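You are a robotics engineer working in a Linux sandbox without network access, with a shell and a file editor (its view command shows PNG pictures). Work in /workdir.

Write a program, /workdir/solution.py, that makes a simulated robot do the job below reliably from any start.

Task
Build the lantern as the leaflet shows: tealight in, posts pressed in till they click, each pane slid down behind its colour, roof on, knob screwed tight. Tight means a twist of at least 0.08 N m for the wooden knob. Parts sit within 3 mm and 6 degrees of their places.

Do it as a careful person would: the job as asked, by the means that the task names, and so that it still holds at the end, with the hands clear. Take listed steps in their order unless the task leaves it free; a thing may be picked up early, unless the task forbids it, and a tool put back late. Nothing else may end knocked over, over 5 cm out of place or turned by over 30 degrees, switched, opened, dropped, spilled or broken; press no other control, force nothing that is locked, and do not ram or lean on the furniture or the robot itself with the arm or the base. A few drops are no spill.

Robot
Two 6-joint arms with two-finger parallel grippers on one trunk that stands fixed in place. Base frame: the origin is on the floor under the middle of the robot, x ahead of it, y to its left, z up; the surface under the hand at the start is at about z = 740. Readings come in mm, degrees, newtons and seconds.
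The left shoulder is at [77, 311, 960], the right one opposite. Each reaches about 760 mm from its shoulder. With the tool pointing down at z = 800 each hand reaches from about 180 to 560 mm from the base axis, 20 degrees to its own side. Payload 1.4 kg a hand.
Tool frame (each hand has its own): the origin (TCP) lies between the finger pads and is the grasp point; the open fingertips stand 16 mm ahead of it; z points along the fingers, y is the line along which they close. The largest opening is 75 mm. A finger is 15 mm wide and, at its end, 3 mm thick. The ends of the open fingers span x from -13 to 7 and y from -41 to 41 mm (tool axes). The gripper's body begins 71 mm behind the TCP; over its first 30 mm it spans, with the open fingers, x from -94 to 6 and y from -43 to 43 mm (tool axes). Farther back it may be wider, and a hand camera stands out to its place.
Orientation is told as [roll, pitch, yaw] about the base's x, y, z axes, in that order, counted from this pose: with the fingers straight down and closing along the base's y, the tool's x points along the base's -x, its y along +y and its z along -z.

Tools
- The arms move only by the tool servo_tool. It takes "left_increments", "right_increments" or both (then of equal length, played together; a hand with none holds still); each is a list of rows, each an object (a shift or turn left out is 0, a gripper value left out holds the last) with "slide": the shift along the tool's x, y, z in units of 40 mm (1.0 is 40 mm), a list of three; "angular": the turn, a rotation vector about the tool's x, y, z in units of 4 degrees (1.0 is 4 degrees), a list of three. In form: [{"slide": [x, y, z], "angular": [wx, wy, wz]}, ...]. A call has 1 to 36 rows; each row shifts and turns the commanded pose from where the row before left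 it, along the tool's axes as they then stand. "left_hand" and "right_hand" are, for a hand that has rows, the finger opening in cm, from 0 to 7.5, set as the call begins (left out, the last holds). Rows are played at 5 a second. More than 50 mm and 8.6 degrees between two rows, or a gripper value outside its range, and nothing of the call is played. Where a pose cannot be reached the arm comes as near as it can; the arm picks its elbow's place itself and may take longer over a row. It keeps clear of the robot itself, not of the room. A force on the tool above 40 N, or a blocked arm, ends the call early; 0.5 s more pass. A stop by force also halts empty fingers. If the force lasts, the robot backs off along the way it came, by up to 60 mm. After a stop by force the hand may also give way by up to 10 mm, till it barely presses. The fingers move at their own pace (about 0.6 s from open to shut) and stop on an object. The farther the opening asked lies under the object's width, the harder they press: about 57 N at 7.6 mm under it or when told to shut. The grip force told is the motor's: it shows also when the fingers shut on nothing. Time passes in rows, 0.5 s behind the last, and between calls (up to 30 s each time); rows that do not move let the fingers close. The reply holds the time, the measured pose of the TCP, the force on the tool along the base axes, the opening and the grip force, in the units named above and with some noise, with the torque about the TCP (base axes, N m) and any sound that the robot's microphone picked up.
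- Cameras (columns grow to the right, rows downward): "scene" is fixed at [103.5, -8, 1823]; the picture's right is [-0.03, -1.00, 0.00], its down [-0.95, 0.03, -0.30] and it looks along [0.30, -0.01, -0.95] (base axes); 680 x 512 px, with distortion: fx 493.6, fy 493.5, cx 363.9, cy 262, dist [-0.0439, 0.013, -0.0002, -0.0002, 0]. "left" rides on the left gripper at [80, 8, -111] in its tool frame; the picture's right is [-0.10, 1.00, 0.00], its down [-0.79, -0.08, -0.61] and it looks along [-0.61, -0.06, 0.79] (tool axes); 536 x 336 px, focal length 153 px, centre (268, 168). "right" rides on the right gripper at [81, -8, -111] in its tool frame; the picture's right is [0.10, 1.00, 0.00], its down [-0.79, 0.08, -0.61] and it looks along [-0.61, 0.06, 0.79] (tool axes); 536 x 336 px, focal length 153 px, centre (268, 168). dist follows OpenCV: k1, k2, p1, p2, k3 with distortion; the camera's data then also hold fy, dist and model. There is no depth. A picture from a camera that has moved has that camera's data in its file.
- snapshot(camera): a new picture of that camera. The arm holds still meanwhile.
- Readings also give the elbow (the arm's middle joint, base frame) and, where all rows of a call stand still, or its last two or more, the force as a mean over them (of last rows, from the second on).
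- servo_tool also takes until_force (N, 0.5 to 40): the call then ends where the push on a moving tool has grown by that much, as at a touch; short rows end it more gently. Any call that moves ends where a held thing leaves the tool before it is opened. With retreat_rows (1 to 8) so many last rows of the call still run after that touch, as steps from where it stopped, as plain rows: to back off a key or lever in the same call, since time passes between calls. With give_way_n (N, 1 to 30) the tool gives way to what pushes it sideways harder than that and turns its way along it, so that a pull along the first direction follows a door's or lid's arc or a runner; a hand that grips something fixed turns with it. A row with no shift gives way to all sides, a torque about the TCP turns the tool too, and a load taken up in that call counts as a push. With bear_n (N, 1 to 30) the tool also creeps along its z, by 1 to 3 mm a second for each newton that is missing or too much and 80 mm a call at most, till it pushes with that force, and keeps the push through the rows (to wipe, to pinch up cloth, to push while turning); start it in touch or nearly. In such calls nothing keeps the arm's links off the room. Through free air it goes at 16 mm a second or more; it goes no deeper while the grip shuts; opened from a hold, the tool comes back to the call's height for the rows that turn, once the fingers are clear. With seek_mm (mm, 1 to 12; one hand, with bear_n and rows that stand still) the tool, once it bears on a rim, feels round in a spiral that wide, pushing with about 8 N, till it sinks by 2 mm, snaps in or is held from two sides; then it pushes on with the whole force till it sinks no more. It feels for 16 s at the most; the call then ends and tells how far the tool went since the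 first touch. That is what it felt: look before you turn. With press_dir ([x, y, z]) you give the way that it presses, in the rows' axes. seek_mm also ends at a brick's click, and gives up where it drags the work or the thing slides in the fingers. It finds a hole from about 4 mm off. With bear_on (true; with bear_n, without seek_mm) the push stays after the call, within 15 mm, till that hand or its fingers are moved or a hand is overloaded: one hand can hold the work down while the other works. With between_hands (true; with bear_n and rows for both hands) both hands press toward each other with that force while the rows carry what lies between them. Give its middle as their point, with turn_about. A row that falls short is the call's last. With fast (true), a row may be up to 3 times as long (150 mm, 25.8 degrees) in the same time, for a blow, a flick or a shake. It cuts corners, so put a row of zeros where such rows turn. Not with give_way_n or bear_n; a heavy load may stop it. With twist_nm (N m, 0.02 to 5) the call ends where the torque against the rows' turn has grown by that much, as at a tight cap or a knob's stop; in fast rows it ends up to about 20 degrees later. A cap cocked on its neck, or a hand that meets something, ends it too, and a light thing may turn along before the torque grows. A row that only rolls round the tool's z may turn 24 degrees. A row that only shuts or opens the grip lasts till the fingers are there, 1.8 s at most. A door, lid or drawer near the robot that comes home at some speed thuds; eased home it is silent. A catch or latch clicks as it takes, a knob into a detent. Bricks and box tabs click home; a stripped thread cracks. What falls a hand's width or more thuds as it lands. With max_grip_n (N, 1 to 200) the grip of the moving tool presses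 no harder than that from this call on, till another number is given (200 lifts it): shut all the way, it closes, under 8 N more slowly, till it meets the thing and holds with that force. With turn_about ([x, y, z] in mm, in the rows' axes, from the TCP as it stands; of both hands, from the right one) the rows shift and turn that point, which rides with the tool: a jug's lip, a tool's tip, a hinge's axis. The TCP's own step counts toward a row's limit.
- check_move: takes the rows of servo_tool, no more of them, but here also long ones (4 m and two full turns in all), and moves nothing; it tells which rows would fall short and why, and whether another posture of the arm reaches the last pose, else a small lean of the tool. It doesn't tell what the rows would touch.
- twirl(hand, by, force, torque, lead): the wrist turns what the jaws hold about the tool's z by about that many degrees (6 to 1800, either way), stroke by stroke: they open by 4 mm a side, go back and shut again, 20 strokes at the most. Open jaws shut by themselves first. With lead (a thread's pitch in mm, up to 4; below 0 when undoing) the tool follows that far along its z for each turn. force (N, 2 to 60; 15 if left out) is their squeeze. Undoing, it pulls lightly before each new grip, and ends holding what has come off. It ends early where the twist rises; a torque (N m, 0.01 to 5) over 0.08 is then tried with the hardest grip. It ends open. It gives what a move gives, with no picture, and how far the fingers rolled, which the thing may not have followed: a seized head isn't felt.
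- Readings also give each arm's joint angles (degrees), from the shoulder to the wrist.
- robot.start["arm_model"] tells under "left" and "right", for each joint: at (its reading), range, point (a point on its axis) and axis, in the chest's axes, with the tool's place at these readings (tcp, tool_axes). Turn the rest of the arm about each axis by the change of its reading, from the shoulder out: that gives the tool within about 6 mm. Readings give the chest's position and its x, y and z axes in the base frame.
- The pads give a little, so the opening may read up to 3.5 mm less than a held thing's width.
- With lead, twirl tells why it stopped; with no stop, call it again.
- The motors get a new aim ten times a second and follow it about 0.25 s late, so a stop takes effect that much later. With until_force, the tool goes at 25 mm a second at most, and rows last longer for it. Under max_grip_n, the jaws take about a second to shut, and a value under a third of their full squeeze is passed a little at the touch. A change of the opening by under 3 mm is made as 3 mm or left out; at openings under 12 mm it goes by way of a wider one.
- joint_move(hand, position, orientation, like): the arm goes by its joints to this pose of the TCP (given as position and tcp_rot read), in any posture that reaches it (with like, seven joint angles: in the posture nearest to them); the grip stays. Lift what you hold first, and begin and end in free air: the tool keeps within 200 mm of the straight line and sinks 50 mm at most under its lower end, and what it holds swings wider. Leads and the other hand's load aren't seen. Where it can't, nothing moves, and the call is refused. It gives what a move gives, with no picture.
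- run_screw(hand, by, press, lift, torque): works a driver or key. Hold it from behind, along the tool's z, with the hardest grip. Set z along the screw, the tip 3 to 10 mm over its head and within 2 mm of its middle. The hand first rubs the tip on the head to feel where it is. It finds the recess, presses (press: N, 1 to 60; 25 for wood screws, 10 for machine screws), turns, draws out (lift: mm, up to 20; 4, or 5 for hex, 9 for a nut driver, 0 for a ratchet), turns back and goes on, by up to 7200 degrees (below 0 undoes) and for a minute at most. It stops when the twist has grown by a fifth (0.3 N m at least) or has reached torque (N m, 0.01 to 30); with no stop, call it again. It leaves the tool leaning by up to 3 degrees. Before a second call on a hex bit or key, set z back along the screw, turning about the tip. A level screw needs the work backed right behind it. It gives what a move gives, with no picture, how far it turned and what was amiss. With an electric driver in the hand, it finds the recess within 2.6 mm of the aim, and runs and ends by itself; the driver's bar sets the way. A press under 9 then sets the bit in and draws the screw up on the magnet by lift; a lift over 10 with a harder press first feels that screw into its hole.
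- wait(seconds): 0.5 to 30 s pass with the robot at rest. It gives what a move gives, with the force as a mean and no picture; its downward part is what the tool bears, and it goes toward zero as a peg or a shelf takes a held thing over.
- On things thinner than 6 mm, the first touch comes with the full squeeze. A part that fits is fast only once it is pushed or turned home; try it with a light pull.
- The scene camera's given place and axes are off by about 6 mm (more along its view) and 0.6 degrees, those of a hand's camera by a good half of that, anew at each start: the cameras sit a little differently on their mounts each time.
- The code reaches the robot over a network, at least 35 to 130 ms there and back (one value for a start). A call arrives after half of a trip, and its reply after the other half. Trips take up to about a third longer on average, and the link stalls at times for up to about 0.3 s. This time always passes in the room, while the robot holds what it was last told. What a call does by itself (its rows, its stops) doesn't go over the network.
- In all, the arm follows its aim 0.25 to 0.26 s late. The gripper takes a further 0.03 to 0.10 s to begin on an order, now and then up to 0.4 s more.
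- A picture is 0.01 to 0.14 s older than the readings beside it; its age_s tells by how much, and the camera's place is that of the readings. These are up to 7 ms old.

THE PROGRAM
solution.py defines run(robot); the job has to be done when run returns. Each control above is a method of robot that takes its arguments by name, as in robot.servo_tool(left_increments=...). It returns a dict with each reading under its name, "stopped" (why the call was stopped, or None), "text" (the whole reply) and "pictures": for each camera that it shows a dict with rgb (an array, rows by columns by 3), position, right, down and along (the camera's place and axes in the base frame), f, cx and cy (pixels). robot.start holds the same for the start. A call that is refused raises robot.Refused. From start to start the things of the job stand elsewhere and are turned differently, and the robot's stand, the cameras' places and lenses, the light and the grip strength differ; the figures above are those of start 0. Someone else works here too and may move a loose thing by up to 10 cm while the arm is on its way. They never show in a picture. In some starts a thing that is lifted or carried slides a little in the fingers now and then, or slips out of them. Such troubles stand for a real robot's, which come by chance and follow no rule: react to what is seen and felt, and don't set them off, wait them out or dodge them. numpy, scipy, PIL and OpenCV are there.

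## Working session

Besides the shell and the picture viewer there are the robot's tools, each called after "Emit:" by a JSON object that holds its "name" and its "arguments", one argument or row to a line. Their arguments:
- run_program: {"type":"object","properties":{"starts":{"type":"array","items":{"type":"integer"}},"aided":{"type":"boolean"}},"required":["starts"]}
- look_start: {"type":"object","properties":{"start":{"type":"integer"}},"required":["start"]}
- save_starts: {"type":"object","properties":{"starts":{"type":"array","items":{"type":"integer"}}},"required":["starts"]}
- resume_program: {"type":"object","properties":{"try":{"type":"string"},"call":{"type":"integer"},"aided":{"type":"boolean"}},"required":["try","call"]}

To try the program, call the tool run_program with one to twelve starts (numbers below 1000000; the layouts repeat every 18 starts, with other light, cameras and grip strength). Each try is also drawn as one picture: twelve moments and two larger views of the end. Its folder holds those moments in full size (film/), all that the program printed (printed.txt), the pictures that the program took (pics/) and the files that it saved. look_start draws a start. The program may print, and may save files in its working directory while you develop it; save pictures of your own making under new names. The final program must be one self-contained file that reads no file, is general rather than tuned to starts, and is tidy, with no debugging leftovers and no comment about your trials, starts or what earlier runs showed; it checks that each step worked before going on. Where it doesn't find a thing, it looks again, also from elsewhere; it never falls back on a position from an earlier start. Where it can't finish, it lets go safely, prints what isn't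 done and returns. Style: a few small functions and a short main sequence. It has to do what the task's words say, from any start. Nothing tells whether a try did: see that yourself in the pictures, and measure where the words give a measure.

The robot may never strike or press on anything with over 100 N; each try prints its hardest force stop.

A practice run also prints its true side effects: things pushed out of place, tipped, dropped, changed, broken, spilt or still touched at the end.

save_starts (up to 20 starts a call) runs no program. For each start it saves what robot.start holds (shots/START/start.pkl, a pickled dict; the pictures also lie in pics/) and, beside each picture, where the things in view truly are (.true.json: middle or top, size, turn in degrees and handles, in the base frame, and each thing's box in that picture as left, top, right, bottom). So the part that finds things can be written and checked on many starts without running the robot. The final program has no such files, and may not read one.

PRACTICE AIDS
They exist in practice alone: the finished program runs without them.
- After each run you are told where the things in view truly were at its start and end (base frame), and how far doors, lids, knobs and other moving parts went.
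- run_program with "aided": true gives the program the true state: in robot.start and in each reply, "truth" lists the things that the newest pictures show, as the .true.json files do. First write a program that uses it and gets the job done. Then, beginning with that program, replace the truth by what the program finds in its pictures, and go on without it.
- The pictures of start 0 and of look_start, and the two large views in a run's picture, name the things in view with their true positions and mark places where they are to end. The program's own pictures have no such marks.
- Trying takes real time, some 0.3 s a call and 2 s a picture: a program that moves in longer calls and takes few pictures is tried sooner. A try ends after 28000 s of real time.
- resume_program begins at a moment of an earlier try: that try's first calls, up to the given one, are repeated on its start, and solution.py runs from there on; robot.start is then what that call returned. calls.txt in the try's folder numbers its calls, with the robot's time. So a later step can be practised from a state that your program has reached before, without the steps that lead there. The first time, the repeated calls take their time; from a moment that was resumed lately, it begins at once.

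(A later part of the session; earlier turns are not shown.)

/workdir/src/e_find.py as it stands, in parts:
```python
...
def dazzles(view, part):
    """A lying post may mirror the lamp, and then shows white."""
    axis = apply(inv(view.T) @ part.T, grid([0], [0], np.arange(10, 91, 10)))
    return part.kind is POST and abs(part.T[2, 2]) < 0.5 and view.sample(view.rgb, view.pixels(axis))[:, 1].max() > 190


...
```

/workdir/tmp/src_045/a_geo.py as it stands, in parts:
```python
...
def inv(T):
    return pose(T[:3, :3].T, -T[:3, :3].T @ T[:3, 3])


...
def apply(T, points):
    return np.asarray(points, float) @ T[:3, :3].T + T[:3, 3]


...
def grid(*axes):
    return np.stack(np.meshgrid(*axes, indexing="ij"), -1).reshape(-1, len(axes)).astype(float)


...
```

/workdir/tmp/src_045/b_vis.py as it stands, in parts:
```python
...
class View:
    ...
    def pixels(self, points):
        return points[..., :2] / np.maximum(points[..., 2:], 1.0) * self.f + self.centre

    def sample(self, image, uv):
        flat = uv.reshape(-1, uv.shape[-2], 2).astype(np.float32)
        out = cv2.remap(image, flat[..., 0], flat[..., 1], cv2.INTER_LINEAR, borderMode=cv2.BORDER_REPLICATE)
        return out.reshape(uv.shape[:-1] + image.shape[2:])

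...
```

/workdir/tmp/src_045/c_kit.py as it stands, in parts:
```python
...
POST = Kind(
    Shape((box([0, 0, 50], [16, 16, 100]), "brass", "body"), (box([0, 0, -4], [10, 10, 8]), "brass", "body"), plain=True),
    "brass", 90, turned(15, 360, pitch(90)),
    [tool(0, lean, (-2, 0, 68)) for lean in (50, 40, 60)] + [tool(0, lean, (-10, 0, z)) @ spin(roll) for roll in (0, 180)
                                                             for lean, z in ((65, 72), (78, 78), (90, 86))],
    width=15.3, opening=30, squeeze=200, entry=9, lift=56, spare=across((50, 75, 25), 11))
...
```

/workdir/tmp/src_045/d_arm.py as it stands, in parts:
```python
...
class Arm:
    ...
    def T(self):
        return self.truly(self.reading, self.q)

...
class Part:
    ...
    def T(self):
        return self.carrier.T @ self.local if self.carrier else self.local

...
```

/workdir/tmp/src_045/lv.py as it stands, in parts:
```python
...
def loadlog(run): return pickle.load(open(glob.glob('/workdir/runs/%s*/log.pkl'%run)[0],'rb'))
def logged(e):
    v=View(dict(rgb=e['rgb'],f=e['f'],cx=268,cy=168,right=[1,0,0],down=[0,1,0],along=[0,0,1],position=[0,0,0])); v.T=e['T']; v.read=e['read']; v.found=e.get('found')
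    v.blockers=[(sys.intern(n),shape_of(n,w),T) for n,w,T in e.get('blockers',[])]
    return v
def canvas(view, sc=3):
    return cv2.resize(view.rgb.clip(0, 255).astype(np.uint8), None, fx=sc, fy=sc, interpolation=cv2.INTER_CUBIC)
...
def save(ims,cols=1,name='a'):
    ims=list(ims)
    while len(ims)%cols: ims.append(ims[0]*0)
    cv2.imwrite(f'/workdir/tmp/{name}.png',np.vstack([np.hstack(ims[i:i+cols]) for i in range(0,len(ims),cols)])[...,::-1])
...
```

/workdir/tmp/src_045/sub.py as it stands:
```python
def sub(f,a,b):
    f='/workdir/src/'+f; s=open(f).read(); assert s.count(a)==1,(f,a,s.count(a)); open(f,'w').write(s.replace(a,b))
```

Emit:
{"name": "run_program", "arguments": {
  "starts": [100,102,104,108,109,110,111,112],
  "aided": true
}}

```text
start 100: the program ran to its end; ended at 489 s after 423 calls; force stops 0; side effects: none; picture: runs/047_start100/film.png
truly, at the start (base frame, mm): beeswax tealight middle [572.0, -417.0, 747.0], turned 124.0 degrees; red glass pane middle [442.0, -265.0, 798.0], turned -90.0 degrees; blue glass pane middle [542.0, -150.0, 798.0], turned -90.0 degrees; yellow glass pane middle [442.0, -155.0, 798.0], turned -90.0 degrees; green glass pane middle [542.0, -260.0, 798.0], turned -90.0 degrees; lantern roof middle [449.0, 230.0, 777.0], turned -82.0 degrees; grooved lantern post middle [553.0, 325.0, 807.0], turned -90.0 degrees; grooved lantern post middle [553.0, 265.0, 807.0], turned -90.0 degrees; grooved lantern post middle [553.0, 205.0, 807.0], turned -90.0 degrees; grooved lantern post middle [553.0, 145.0, 807.0], turned -90.0 degrees; wooden knob middle [503.0, 444.0, 753.0], turned 98.0 degrees; purple moon cloth middle [418.0, 605.0, 763.0], its own corners [[350.0, 643.0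, 740.0], [337.0, 532.0, 741.0], [557.0, 514.0, 740.0], [476.0, 714.0, 740.0]], 38% lying open
truly, at the end (base frame, mm): beeswax tealight middle [487.0, 11.0, 771.0], turned -158.0 degrees; red glass pane middle [443.0, -265.0, 798.0], turned -90.0 degrees; blue glass pane middle [543.0, -150.0, 798.0], turned -90.0 degrees; yellow glass pane middle [443.0, -155.0, 798.0], turned -90.0 degrees; green glass pane middle [543.0, -260.0, 798.0], turned -90.0 degrees; lantern roof middle [449.0, 230.0, 777.0], turned -82.0 degrees; grooved lantern post middle [553.0, 325.0, 807.0], turned -90.0 degrees; grooved lantern post middle [442.0, -34.0, 814.0], turned 0.0 degrees; grooved lantern post middle [530.0, 54.0, 814.0], turned -90.0 degrees; grooved lantern post middle [530.0, -34.0, 814.0], turned 180.0 degrees; wooden knob middle [503.0, 444.0, 753.0], turned 98.0 degrees; slate lantern base middle [486.0, 10.0, 759.0], turned -90.0 degrees; lantern board middle [485.0, 10.0, 752.0], turned -90.0 degrees; lantern leaflet middle [724.0, 13.0, 873.0], turned -88.0 degrees
    build(bench)
    ~~~~~^^^^^^^
  File "solution.py", line 1321, in build
    insist(arm, parts.pop(0))
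    ~~~~~~^^^^^^^^^^^^^^^^^^^
  File "solution.py", line 1374, in g
    if before: before(*a, **k)
               ~~~~~~^^^^^^^^^
  File "solution.py", line 1488, in _early
    if DROPS and not DROPS["todo"] and part.kind is not POST or DROPS and not DROPS["todo"] and arm.bench.parts[arm.bench.parts.index(part) - 1].carrier: raise RuntimeError("enough")
                                                                                                                                                          ^^^^^^^^^^^^^^^^^^^^^^^^^^^^
RuntimeError: enough

[423 489s] END cpu 52 wall 796

start 102: the program ran to its end; ended at 273 s after 214 calls; force stops 0; side effects: none; picture: runs/047_start102/film.png
truly, at the start (base frame, mm): beeswax tealight middle [413.0, -453.0, 747.0], turned -86.0 degrees; red glass pane middle [442.0, -265.0, 798.0], turned -90.0 degrees; blue glass pane middle [542.0, -150.0, 798.0], turned -90.0 degrees; yellow glass pane middle [442.0, -155.0, 798.0], turned -90.0 degrees; green glass pane middle [542.0, -260.0, 798.0], turned -90.0 degrees; lantern roof middle [449.0, 230.0, 777.0], turned -82.0 degrees; grooved lantern post middle [553.0, 325.0, 807.0], turned -90.0 degrees; grooved lantern post middle [553.0, 265.0, 807.0], turned -90.0 degrees; grooved lantern post middle [553.0, 205.0, 807.0], turned -90.0 degrees; grooved lantern post middle [553.0, 145.0, 807.0], turned -90.0 degrees; wooden knob middle [493.0, 391.0, 762.0], turned 45.0 degrees; purple moon cloth middle [418.0, 605.0, 763.0], its own corners [[350.0, 643.0, 740.0], [337.0, 532.0, 741.0], [557.0, 514.0, 740.0], [476.0, 714.0, 740.0]], 38% lying open
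truly, at the end (base frame, mm): beeswax tealight middle [484.0, 9.0, 771.0], turned -127.0 degrees; red glass pane middle [442.0, -265.0, 798.0], turned -90.0 degrees; blue glass pane middle [542.0, -150.0, 798.0], turned -90.0 degrees; yellow glass pane middle [442.0, -155.0, 798.0], turned -90.0 degrees; green glass pane middle [542.0, -260.0, 798.0], turned -90.0 degrees; lantern roof middle [449.0, 230.0, 777.0], turned -82.0 degrees; grooved lantern post middle [553.0, 325.0, 807.0], turned -90.0 degrees; grooved lantern post middle [553.0, 265.0, 807.0], turned -90.0 degrees; grooved lantern post middle [553.0, 205.0, 807.0], turned -90.0 degrees; grooved lantern post middle [529.0, -34.0, 814.0], turned -90.0 degrees; wooden knob middle [493.0, 391.0, 762.0], turned 45.0 degrees; slate lantern base middle [485.0, 10.0, 759.0], turned -90.0 degrees; lantern board middle [485.0, 10.0, 752.0], turned -90.0 degrees; lantern leaflet middle [720.0, 85.0, 873.0], turned -91.0 degrees
    build(bench)
    ~~~~~^^^^^^^
  File "solution.py", line 1321, in build
    insist(arm, parts.pop(0))
    ~~~~~~^^^^^^^^^^^^^^^^^^^
  File "solution.py", line 1374, in g
    if before: before(*a, **k)
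               ~~~~~~^^^^^^^^^
  File "solution.py", line 1488, in _early
    if DROPS and not DROPS["todo"] and part.kind is not POST or DROPS and not DROPS["todo"] and arm.bench.parts[arm.bench.parts.index(part) - 1].carrier: raise RuntimeError("enough")
                                                                                                                                                          ^^^^^^^^^^^^^^^^^^^^^^^^^^^^
RuntimeError: enough

[214 273s] END cpu 37 wall 375

start 104: the program ran to its end; ended at 262 s after 195 calls; force stops 0; side effects: none; picture: runs/047_start104/film.png
truly, at the start (base frame, mm): beeswax tealight middle [542.0, -376.0, 756.0], turned 125.0 degrees; red glass pane middle [442.0, -265.0, 798.0], turned -90.0 degrees; blue glass pane middle [542.0, -150.0, 798.0], turned -90.0 degrees; yellow glass pane middle [442.0, -155.0, 798.0], turned -90.0 degrees; green glass pane middle [542.0, -260.0, 798.0], turned -90.0 degrees; lantern roof middle [449.0, 230.0, 777.0], turned -82.0 degrees; grooved lantern post middle [553.0, 325.0, 807.0], turned -90.0 degrees; grooved lantern post middle [553.0, 265.0, 807.0], turned -90.0 degrees; grooved lantern post middle [553.0, 205.0, 807.0], turned -90.0 degrees; grooved lantern post middle [553.0, 145.0, 807.0], turned -90.0 degrees; wooden knob middle [498.0, 350.0, 762.0], turned -66.0 degrees; purple moon cloth middle [418.0, 605.0, 763.0], its own corners [[350.0, 643.0, 740.0], [337.0, 532.0, 741.0], [557.0, 514.0, 740.0], [476.0, 714.0, 740.0]], 38% lying open
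truly, at the end (base frame, mm): beeswax tealight middle [485.0, 10.0, 771.0], turned 143.0 degrees; red glass pane middle [442.0, -265.0, 798.0], turned -90.0 degrees; blue glass pane middle [542.0, -150.0, 798.0], turned -90.0 degrees; yellow glass pane middle [442.0, -155.0, 798.0], turned -90.0 degrees; green glass pane middle [542.0, -260.0, 798.0], turned -90.0 degrees; lantern roof middle [453.0, 166.0, 777.0], turned -83.0 degrees; grooved lantern post middle [553.0, 325.0, 807.0], turned -90.0 degrees; grooved lantern post middle [553.0, 265.0, 807.0], turned -90.0 degrees; grooved lantern post middle [553.0, 205.0, 807.0], turned -90.0 degrees; grooved lantern post middle [529.0, -34.0, 814.0], turned 0.0 degrees; wooden knob middle [498.0, 350.0, 762.0], turned -66.0 degrees; slate lantern base middle [485.0, 10.0, 759.0], turned -90.0 degrees; lantern board middle [485.0, 10.0, 752.0], turned -90.0 degrees; lantern leaflet middle [712.0, 8.0, 873.0], turned -91.0 degrees
    build(bench)
    ~~~~~^^^^^^^
  File "solution.py", line 1321, in build
    insist(arm, parts.pop(0))
    ~~~~~~^^^^^^^^^^^^^^^^^^^
  File "solution.py", line 1374, in g
    if before: before(*a, **k)
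               ~~~~~~^^^^^^^^^
  File "solution.py", line 1488, in _early
    if DROPS and not DROPS["todo"] and part.kind is not POST or DROPS and not DROPS["todo"] and arm.bench.parts[arm.bench.parts.index(part) - 1].carrier: raise RuntimeError("enough")
                                                                                                                                                          ^^^^^^^^^^^^^^^^^^^^^^^^^^^^
RuntimeError: enough

[195 262s] END cpu 39 wall 353

start 108: the program ran to its end; ended at 227 s after 151 calls; force stops 0; side effects: none; picture: runs/047_start108/film.png
truly, at the start (base frame, mm): beeswax tealight middle [429.0, -436.0, 747.0], turned -18.0 degrees; red glass pane middle [392.0, -265.0, 798.0], turned -90.0 degrees; blue glass pane middle [492.0, -150.0, 798.0], turned -90.0 degrees; yellow glass pane middle [392.0, -155.0, 798.0], turned -90.0 degrees; green glass pane middle [492.0, -260.0, 798.0], turned -90.0 degrees; lantern roof middle [399.0, 230.0, 777.0], turned -82.0 degrees; grooved lantern post middle [503.0, 325.0, 807.0], turned -90.0 degrees; grooved lantern post middle [503.0, 265.0, 807.0], turned -90.0 degrees; grooved lantern post middle [503.0, 205.0, 807.0], turned -90.0 degrees; grooved lantern post middle [503.0, 145.0, 807.0], turned -90.0 degrees; wooden knob middle [455.0, 380.0, 766.0], turned -90.0 degrees; purple moon cloth middle [368.0, 605.0, 763.0], its own corners [[300.0, 643.0, 740.0], [287.0, 532.0, 741.0], [507.0, 514.0, 740.0], [426.0, 714.0, 740.0]], 38% lying open
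truly, at the end (base frame, mm): beeswax tealight middle [435.0, 9.0, 771.0], turned -57.0 degrees; red glass pane middle [392.0, -265.0, 798.0], turned -90.0 degrees; blue glass pane middle [492.0, -150.0, 798.0], turned -90.0 degrees; yellow glass pane middle [392.0, -155.0, 798.0], turned -90.0 degrees; green glass pane middle [492.0, -260.0, 798.0], turned -90.0 degrees; lantern roof middle [399.0, 230.0, 777.0], turned -82.0 degrees; grooved lantern post middle [503.0, 325.0, 807.0], turned -90.0 degrees; grooved lantern post middle [503.0, 265.0, 807.0], turned -90.0 degrees; grooved lantern post middle [503.0, 205.0, 807.0], turned -90.0 degrees; grooved lantern post middle [265.0, 208.0, 748.0], turned -29.0 degrees; wooden knob middle [455.0, 380.0, 766.0], turned -90.0 degrees; slate lantern base middle [435.0, 10.0, 759.0], turned -90.0 degrees; lantern board middle [435.0, 10.0, 752.0], turned -90.0 degrees; lantern leaflet middle [675.0, 49.0, 873.0], turned -92.0 degrees
ue [-147.   238.6  -20.1   93.7   42.5  -79.1] [87.9 87.6 84.2 83.2 69.  62.9 81. ]
[148 216s]   plan post 6.1 yaw -118 lean -27 -> yaw -90 lean 65 cpu 34
[149 221s]    !!  ["left hand out of reach, approached as far as the arm can: row 18 (row 18: the arm would meet the robot's body; short by 3.0 mm and 5.0 degrees)"]
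the left arm cannot reach its aim; trying again
Stopped, as the post could not be fitted. Not fitted: post, post, post, post, yellow pane, green pane, red pane, blue pane, roof, knob.
[150 225s]     swing l [-72.4 189.2 201.3] yaw -65 lean 55 lag [-2.2 -0.9  1.2]
[151 227s]     swing r [ -70.3 -189.8  199.5] yaw 65 lean 56 lag [-0.3  0.2 -0.5]
[151 227s] END cpu 34 wall 263

start 109: the program ran to its end; ended at 328 s after 277 calls; force stops 0; side effects: none; picture: runs/047_start109/film.png
truly, at the start (base frame, mm): beeswax tealight middle [540.0, -383.0, 756.0], turned -108.0 degrees; red glass pane middle [442.0, -265.0, 798.0], turned -90.0 degrees; blue glass pane middle [542.0, -150.0, 798.0], turned -90.0 degrees; yellow glass pane middle [442.0, -155.0, 798.0], turned -90.0 degrees; green glass pane middle [542.0, -260.0, 798.0], turned -90.0 degrees; lantern roof middle [449.0, 230.0, 777.0], turned -82.0 degrees; grooved lantern post middle [553.0, 325.0, 807.0], turned -90.0 degrees; grooved lantern post middle [553.0, 265.0, 807.0], turned -90.0 degrees; grooved lantern post middle [553.0, 205.0, 807.0], turned -90.0 degrees; grooved lantern post middle [553.0, 145.0, 807.0], turned -90.0 degrees; wooden knob middle [496.0, 403.0, 762.0], turned 90.0 degrees; purple moon cloth middle [418.0, 605.0, 763.0], its own corners [[350.0, 643.0, 740.0], [337.0, 532.0, 741.0], [557.0, 514.0, 740.0], [476.0, 714.0, 740.0]], 38% lying open
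truly, at the end (base frame, mm): beeswax tealight middle [486.0, 9.0, 771.0], turned -87.0 degrees; red glass pane middle [442.0, -265.0, 798.0], turned -90.0 degrees; blue glass pane middle [542.0, -150.0, 798.0], turned -90.0 degrees; yellow glass pane middle [442.0, -155.0, 798.0], turned -90.0 degrees; green glass pane middle [542.0, -260.0, 798.0], turned -90.0 degrees; lantern roof middle [449.0, 230.0, 777.0], turned -82.0 degrees; grooved lantern post middle [553.0, 325.0, 807.0], turned -90.0 degrees; grooved lantern post middle [441.0, -34.0, 814.0], turned -90.0 degrees; grooved lantern post middle [529.0, 54.0, 814.0], turned -90.0 degrees; grooved lantern post middle [529.0, -34.0, 814.0], turned -180.0 degrees; wooden knob middle [496.0, 403.0, 762.0], turned 90.0 degrees; slate lantern base middle [485.0, 10.0, 759.0], turned -90.0 degrees; lantern board middle [485.0, 10.0, 752.0], turned -90.0 degrees; lantern leaflet middle [711.0, 23.0, 873.0], turned -91.0 degrees
    build(bench)
    ~~~~~^^^^^^^
  File "solution.py", line 1321, in build
    insist(arm, parts.pop(0))
    ~~~~~~^^^^^^^^^^^^^^^^^^^
  File "solution.py", line 1374, in g
    if before: before(*a, **k)
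               ~~~~~~^^^^^^^^^
  File "solution.py", line 1488, in _early
    if DROPS and not DROPS["todo"] and part.kind is not POST or DROPS and not DROPS["todo"] and arm.bench.parts[arm.bench.parts.index(part) - 1].carrier: raise RuntimeError("enough")
                                                                                                                                                          ^^^^^^^^^^^^^^^^^^^^^^^^^^^^
RuntimeError: enough

[277 328s] END cpu 33 wall 474

start 110: the program ran to its end; ended at 275 s after 211 calls; force stops 0; side effects: none; picture: runs/047_start110/film.png
truly, at the start (base frame, mm): beeswax tealight middle [510.0, -380.0, 756.0], turned -113.0 degrees; red glass pane middle [442.0, -265.0, 798.0], turned -90.0 degrees; blue glass pane middle [542.0, -150.0, 798.0], turned -90.0 degrees; yellow glass pane middle [442.0, -155.0, 798.0], turned -90.0 degrees; green glass pane middle [542.0, -260.0, 798.0], turned -90.0 degrees; lantern roof middle [434.0, 234.0, 777.0], turned -61.0 degrees; grooved lantern post middle [553.0, 325.0, 807.0], turned -90.0 degrees; grooved lantern post middle [553.0, 265.0, 807.0], turned -90.0 degrees; grooved lantern post middle [553.0, 205.0, 807.0], turned -90.0 degrees; grooved lantern post middle [553.0, 145.0, 807.0], turned -90.0 degrees; wooden knob middle [505.0, 380.0, 766.0], turned -90.0 degrees; purple moon cloth middle [418.0, 605.0, 763.0], its own corners [[350.0, 643.0, 740.0], [337.0, 532.0, 741.0], [557.0, 514.0, 740.0], [476.0, 714.0, 740.0]], 38% lying open
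truly, at the end (base frame, mm): beeswax tealight middle [486.0, 10.0, 771.0], turned -72.0 degrees; red glass pane middle [442.0, -265.0, 798.0], turned -90.0 degrees; blue glass pane middle [542.0, -150.0, 798.0], turned -90.0 degrees; yellow glass pane middle [442.0, -155.0, 798.0], turned -90.0 degrees; green glass pane middle [542.0, -260.0, 798.0], turned -90.0 degrees; lantern roof middle [434.0, 234.0, 777.0], turned -61.0 degrees; grooved lantern post middle [553.0, 325.0, 807.0], turned -90.0 degrees; grooved lantern post middle [553.0, 265.0, 807.0], turned -90.0 degrees; grooved lantern post middle [553.0, 205.0, 807.0], turned -90.0 degrees; grooved lantern post middle [314.0, 219.0, 748.0], turned -180.0 degrees; wooden knob middle [505.0, 380.0, 766.0], turned -90.0 degrees; slate lantern base middle [485.0, 10.0, 759.0], turned -90.0 degrees; lantern board middle [485.0, 10.0, 752.0], turned -90.0 degrees; lantern leaflet middle [724.0, 57.0, 873.0], turned -92.0 degrees
 51.1 48.6 77.3]
[208 264s]   plan post 4.4 yaw 91 lean -24 -> yaw -0 lean 65 cpu 38
[209 270s]     swing l [-163.2  231.1   45. ] yaw 91 lean -23 lag [-0.3  0.1 -0.5]
[210 270s]     look l 63 0.74 jump [ 0.3  0.9 -0.   0.5  0.1  0.6] base [ 0.6  0.  -0.2]
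[210 270s]      confirm post [63] 0.08 (0.08 0.18) moved [-1.6 -0.4  1.4  2.3 -1.3  1.4] | est [-164.1  204.8  -31.2] true [-171.  209.  -21.] tilt 90
the post is not where it was; trying again
Stopped, as the post could not be fitted. Not fitted: post, post, post, post, yellow pane, green pane, red pane, blue pane, roof, knob.
[211 275s]     swing l [-71.  191.2 197.7] yaw -65 lean 55 lag [-1.   1.2 -2.3]
[211 275s] END cpu 39 wall 355

start 111: the program ran to its end; ended at 302 s after 246 calls; force stops 0; side effects: none; picture: runs/047_start111/film.png
truly, at the start (base frame, mm): beeswax tealight middle [511.0, -470.0, 747.0], turned -77.0 degrees; red glass pane middle [442.0, -265.0, 798.0], turned -90.0 degrees; blue glass pane middle [542.0, -150.0, 798.0], turned -90.0 degrees; yellow glass pane middle [442.0, -155.0, 798.0], turned -90.0 degrees; green glass pane middle [542.0, -260.0, 798.0], turned -90.0 degrees; lantern roof middle [449.0, 230.0, 777.0], turned -82.0 degrees; grooved lantern post middle [553.0, 325.0, 807.0], turned -90.0 degrees; grooved lantern post middle [553.0, 265.0, 807.0], turned -90.0 degrees; grooved lantern post middle [553.0, 205.0, 807.0], turned -90.0 degrees; grooved lantern post middle [553.0, 145.0, 807.0], turned -90.0 degrees; wooden knob middle [461.0, 455.0, 753.0], turned -53.0 degrees; purple moon cloth middle [418.0, 605.0, 763.0], its own corners [[350.0, 643.0, 740.0], [337.0, 532.0, 741.0], [557.0, 514.0, 740.0], [476.0, 714.0, 740.0]], 38% lying open
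truly, at the end (base frame, mm): beeswax tealight middle [486.0, 9.0, 771.0], turned -39.0 degrees; red glass pane middle [442.0, -265.0, 798.0], turned -90.0 degrees; blue glass pane middle [542.0, -150.0, 798.0], turned -90.0 degrees; yellow glass pane middle [442.0, -155.0, 798.0], turned -90.0 degrees; green glass pane middle [542.0, -260.0, 798.0], turned -90.0 degrees; lantern roof middle [449.0, 230.0, 777.0], turned -82.0 degrees; grooved lantern post middle [553.0, 325.0, 807.0], turned -90.0 degrees; grooved lantern post middle [441.0, -34.0, 814.0], turned 90.0 degrees; grooved lantern post middle [529.0, 54.0, 814.0], turned -90.0 degrees; grooved lantern post middle [529.0, -34.0, 814.0], turned -90.0 degrees; wooden knob middle [461.0, 455.0, 753.0], turned -53.0 degrees; slate lantern base middle [485.0, 10.0, 759.0], turned -90.0 degrees; lantern board middle [485.0, 10.0, 752.0], turned -90.0 degrees; lantern leaflet middle [717.0, 10.0, 873.0], turned -91.0 degrees
    build(bench)
    ~~~~~^^^^^^^
  File "solution.py", line 1321, in build
    insist(arm, parts.pop(0))
    ~~~~~~^^^^^^^^^^^^^^^^^^^
  File "solution.py", line 1374, in g
    if before: before(*a, **k)
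               ~~~~~~^^^^^^^^^
  File "solution.py", line 1488, in _early
    if DROPS and not DROPS["todo"] and part.kind is not POST or DROPS and not DROPS["todo"] and arm.bench.parts[arm.bench.parts.index(part) - 1].carrier: raise RuntimeError("enough")
                                                                                                                                                          ^^^^^^^^^^^^^^^^^^^^^^^^^^^^
RuntimeError: enough

[246 301s] END cpu 38 wall 416

start 112: the program ran to its end; ended at 333 s after 296 calls; force stops 0; side effects: none; picture: runs/047_start112/film.png
truly, at the start (base frame, mm): beeswax tealight middle [525.0, -355.0, 756.0], turned -90.0 degrees; red glass pane middle [442.0, -265.0, 798.0], turned -90.0 degrees; blue glass pane middle [542.0, -150.0, 798.0], turned -90.0 degrees; yellow glass pane middle [442.0, -155.0, 798.0], turned -90.0 degrees; green glass pane middle [542.0, -260.0, 798.0], turned -90.0 degrees; lantern roof middle [449.0, 230.0, 777.0], turned -82.0 degrees; grooved lantern post middle [553.0, 325.0, 807.0], turned -90.0 degrees; grooved lantern post middle [553.0, 265.0, 807.0], turned -90.0 degrees; grooved lantern post middle [553.0, 205.0, 807.0], turned -90.0 degrees; grooved lantern post middle [553.0, 145.0, 807.0], turned -90.0 degrees; wooden knob middle [493.0, 441.0, 753.0], turned 166.0 degrees; purple moon cloth middle [418.0, 605.0, 763.0], its own corners [[350.0, 643.0, 740.0], [337.0, 532.0, 741.0], [557.0, 514.0, 740.0], [476.0, 714.0, 740.0]], 38% lying open
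truly, at the end (base frame, mm): beeswax tealight middle [486.0, 9.0, 771.0], turned -150.0 degrees; blue glass pane middle [542.0, -150.0, 798.0], turned -90.0 degrees; yellow glass pane middle [442.0, -155.0, 798.0], turned -90.0 degrees; green glass pane middle [542.0, -260.0, 798.0], turned -90.0 degrees; lantern roof middle [449.0, 230.0, 777.0], turned -82.0 degrees; grooved lantern post middle [553.0, 325.0, 807.0], turned -90.0 degrees; grooved lantern post middle [553.0, 265.0, 807.0], turned -90.0 degrees; grooved lantern post middle [553.0, 205.0, 807.0], turned -90.0 degrees; grooved lantern post middle [529.0, -34.0, 814.0], turned 0.0 degrees; wooden knob middle [493.0, 441.0, 753.0], turned 166.0 degrees; slate lantern base middle [485.0, 10.0, 759.0], turned -90.0 degrees; lantern board middle [485.0, 10.0, 752.0], turned -90.0 degrees; lantern leaflet middle [717.0, 48.0, 873.0], turned -89.0 degrees
    build(bench)
    ~~~~~^^^^^^^
  File "solution.py", line 1321, in build
    insist(arm, parts.pop(0))
    ~~~~~~^^^^^^^^^^^^^^^^^^^
  File "solution.py", line 1374, in g
    if before: before(*a, **k)
               ~~~~~~^^^^^^^^^
  File "solution.py", line 1488, in _early
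    if DROPS and not DROPS["todo"] and part.kind is not POST or DROPS and not DROPS["todo"] and arm.bench.parts[arm.bench.parts.index(part) - 1].carrier: raise RuntimeError("enough")
                                                                                                                                                          ^^^^^^^^^^^^^^^^^^^^^^^^^^^^
RuntimeError: enough

[296 333s] END cpu 43 wall 532
```

```bash
cd /workdir/src; python - <<'E'
exec(open('sub.py').read())
sub('e_find.py','''    axis = apply(inv(view.T) @ part.T, grid([0], [0], np.arange(10, 91, 10)))
    return part.kind is POST and abs(part.T[2, 2]) < 0.5 and view.sample(view.rgb, view.pixels(axis))[:, 1].max() > 190
''','''    green = view.sample(view.rgb, view.pixels(apply(inv(view.T) @ part.T, part.shape.rim)))[:, 1]
    return part.kind is POST and abs(part.T[2, 2]) < 0.5 and np.mean(green > 190) > 0.08
''')
E
cd ..; python - <<'E'
import sys; sys.argv=['x']
exec(open('/workdir/src/lv.py').read())
for run,i in (('046_start100',72),('046_start101',100),('046_start102',52),('046_start104',65),('047_start110',63),('046_start101',39),('046_start101',41)):
    e=loadlog(run)[i]; v=logged(e); m=e['marks'][0]
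    print(np.mean(v.sample(v.rgb, v.pixels(apply(inv(v.T) @ m['T0'], POST.shape.rim)))[:, 1]>190))
# leaflet close-ups
log=loadlog('045_start97')
save([cv2.rotate(canvas(logged(log[i]),2.4),cv2.ROTATE_180) for i in (25,len(log)-2)],1)
E
```

```text
0.36923076923076925
0.4230769230769231
0.3923076923076923
0.46153846153846156
0.3
0.015384615384615385
0.0
```

View /workdir/tmp/a.png

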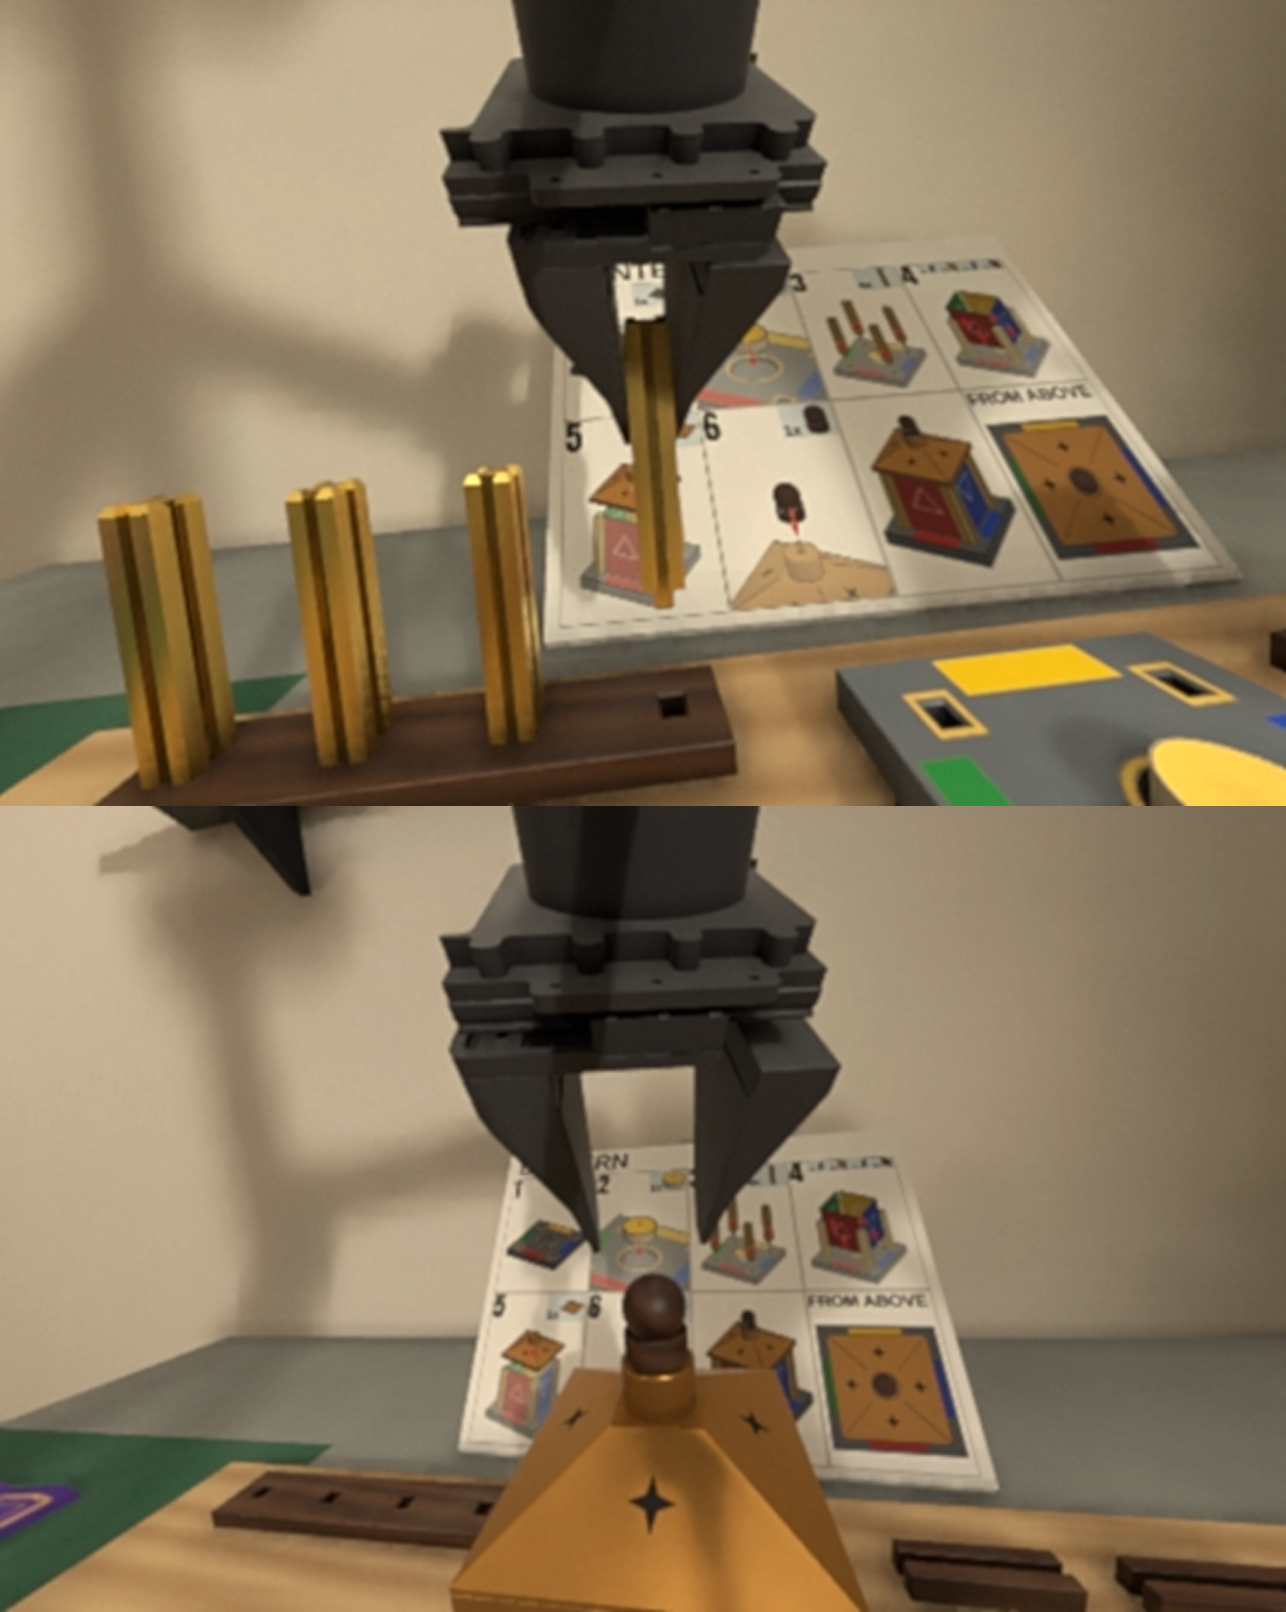

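```bash
cd /workdir/src; cat mk.sh; ./mk.sh final; python -m pyflakes ../solution.py 2>&1 | head; awk 'length>120{print FILENAME":"FNR": "length": "$0}' a_geo.py b_vis.py c_kit.py d_arm.py e_find.py f_job.py
```

```text
#!/bin/bash
# mk.sh [checkpoint path] [experiment file] : development build;  mk.sh final : clean build
cd /workdir/src
if [ "$1" = final ]; then cat [a-g]_*.py > ../solution.py
else (cat [a-g]_*.py z_dev.py; echo "RESUME = '$1'"; [ -n "$2" ] && cat $2) > ../solution.py; fi
python -c "import ast;ast.parse(open('/workdir/solution.py').read())" && wc -l ../solution.py
1343 ../solution.py
python3.13: No module named pyflakes
b_vis.py:180: 125:     return x[:-1], np.linalg.inv(information)[:-1, :-1], found.sum() / (weight.sum() + 3) - max(x @ known @ x - 6, 0) * doubt
c_kit.py:19: 127:                      (np.vstack([box([255, 40, TABLE_TOP], [250, 420, 0]), box([340, 40, 240], [80, 420, 0])]), None, "block"),
c_kit.py:71: 122:     Shape((box([0, 0, 50], [16, 16, 100]), "brass", "body"), (box([0, 0, -4], [10, 10, 8]), "brass", "body"), plain=True),
c_kit.py:73: 121:     [tool(0, lean, (-2, 0, 68)) for lean in (50, 40, 60)] + [tool(0, lean, (-10, 0, z)) @ spin(roll) for roll in (0, 180)
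c_kit.py:84: 124:           (lathe((15, 29), (15, 47)), "copper", "body"), (lathe((2.5, 47), (2.5, 57), n=8), "copper", "block"), glare=0.28),
c_kit.py:90: 122:           (lathe(*[(13 * np.cos(a), 21 + 13 * np.sin(a)) for a in np.radians(np.arange(-30, 90, 15))]), "walnut", "body"),
c_kit.py:107: 131:             (front, grow, inner, -grow), (front, grow, outer, grow), (back, -grow, inner, -grow), (back, -grow, inner, grow + .5))]
c_kit.py:120: 122:     return Shape(*finger_pieces(opening, "block", 0 if camera_side else 1.5), *[(b, None, "block") for b in body], step=5)
d_arm.py:188: 123:         """Along a way through these joint angles: the stretch, the pose and the share of the wanted room that it lacks."""
d_arm.py:298: 122:     """A thing that rides with its carrier (the base or a hand) or stands by itself; its pose is None till it is found."""
e_find.py:72: 123:     """Poses on the ground that suit a whole picture, best first: patches of the part's colour, tried in every attitude."""
e_find.py:105: 130:                 guesses.append(match([view], part, P, spread + handled * block_diag(np.outer(ray, ray) * 36, variances(7, 7, 0))))
e_find.py:165: 122:     places += [np.array([x, y * arm.sign, BOARD_TOP]) for x, y in ((10, 340), (0, 440), (-20, 220), (-100, 330), (0, 40))]
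e_find.py:181: 121:     for k, (yaw, x, y) in enumerate(((-30, 380, 220), (-10, 400, 130), (-40, 340, 150), (0, 330, 200), (-20, 430, 170))):
e_find.py:201: 121:                    Part("roof", ROOF.shape, None, ROOF, shift(z=94)), Part("knob", KNOB.shape, None, KNOB, shift(z=141))]
e_find.py:210: 124:     scores = [[sum(search(view, pane.shape, inv(view.T) @ owner.T, inv(view.T) @ owner.T[None], owner)[0] for view in views)
f_job.py:31: 121:     return lambda G: [move @ G for move in [shift(z=max(entry(part, target) + 20, part.kind.lift)), np.eye(4)] + strokes]
f_job.py:37: 123:     efforts = [arm.effort(goals(P @ grip), part.kind.opening, part) if (P @ grip)[2, 2] < 0.1 else np.inf for P in choices]
f_job.py:324: 123:     for other in arm.bench.parts[-2:]:      # a post may have fallen against the roof or the knob, and looks much like them
```

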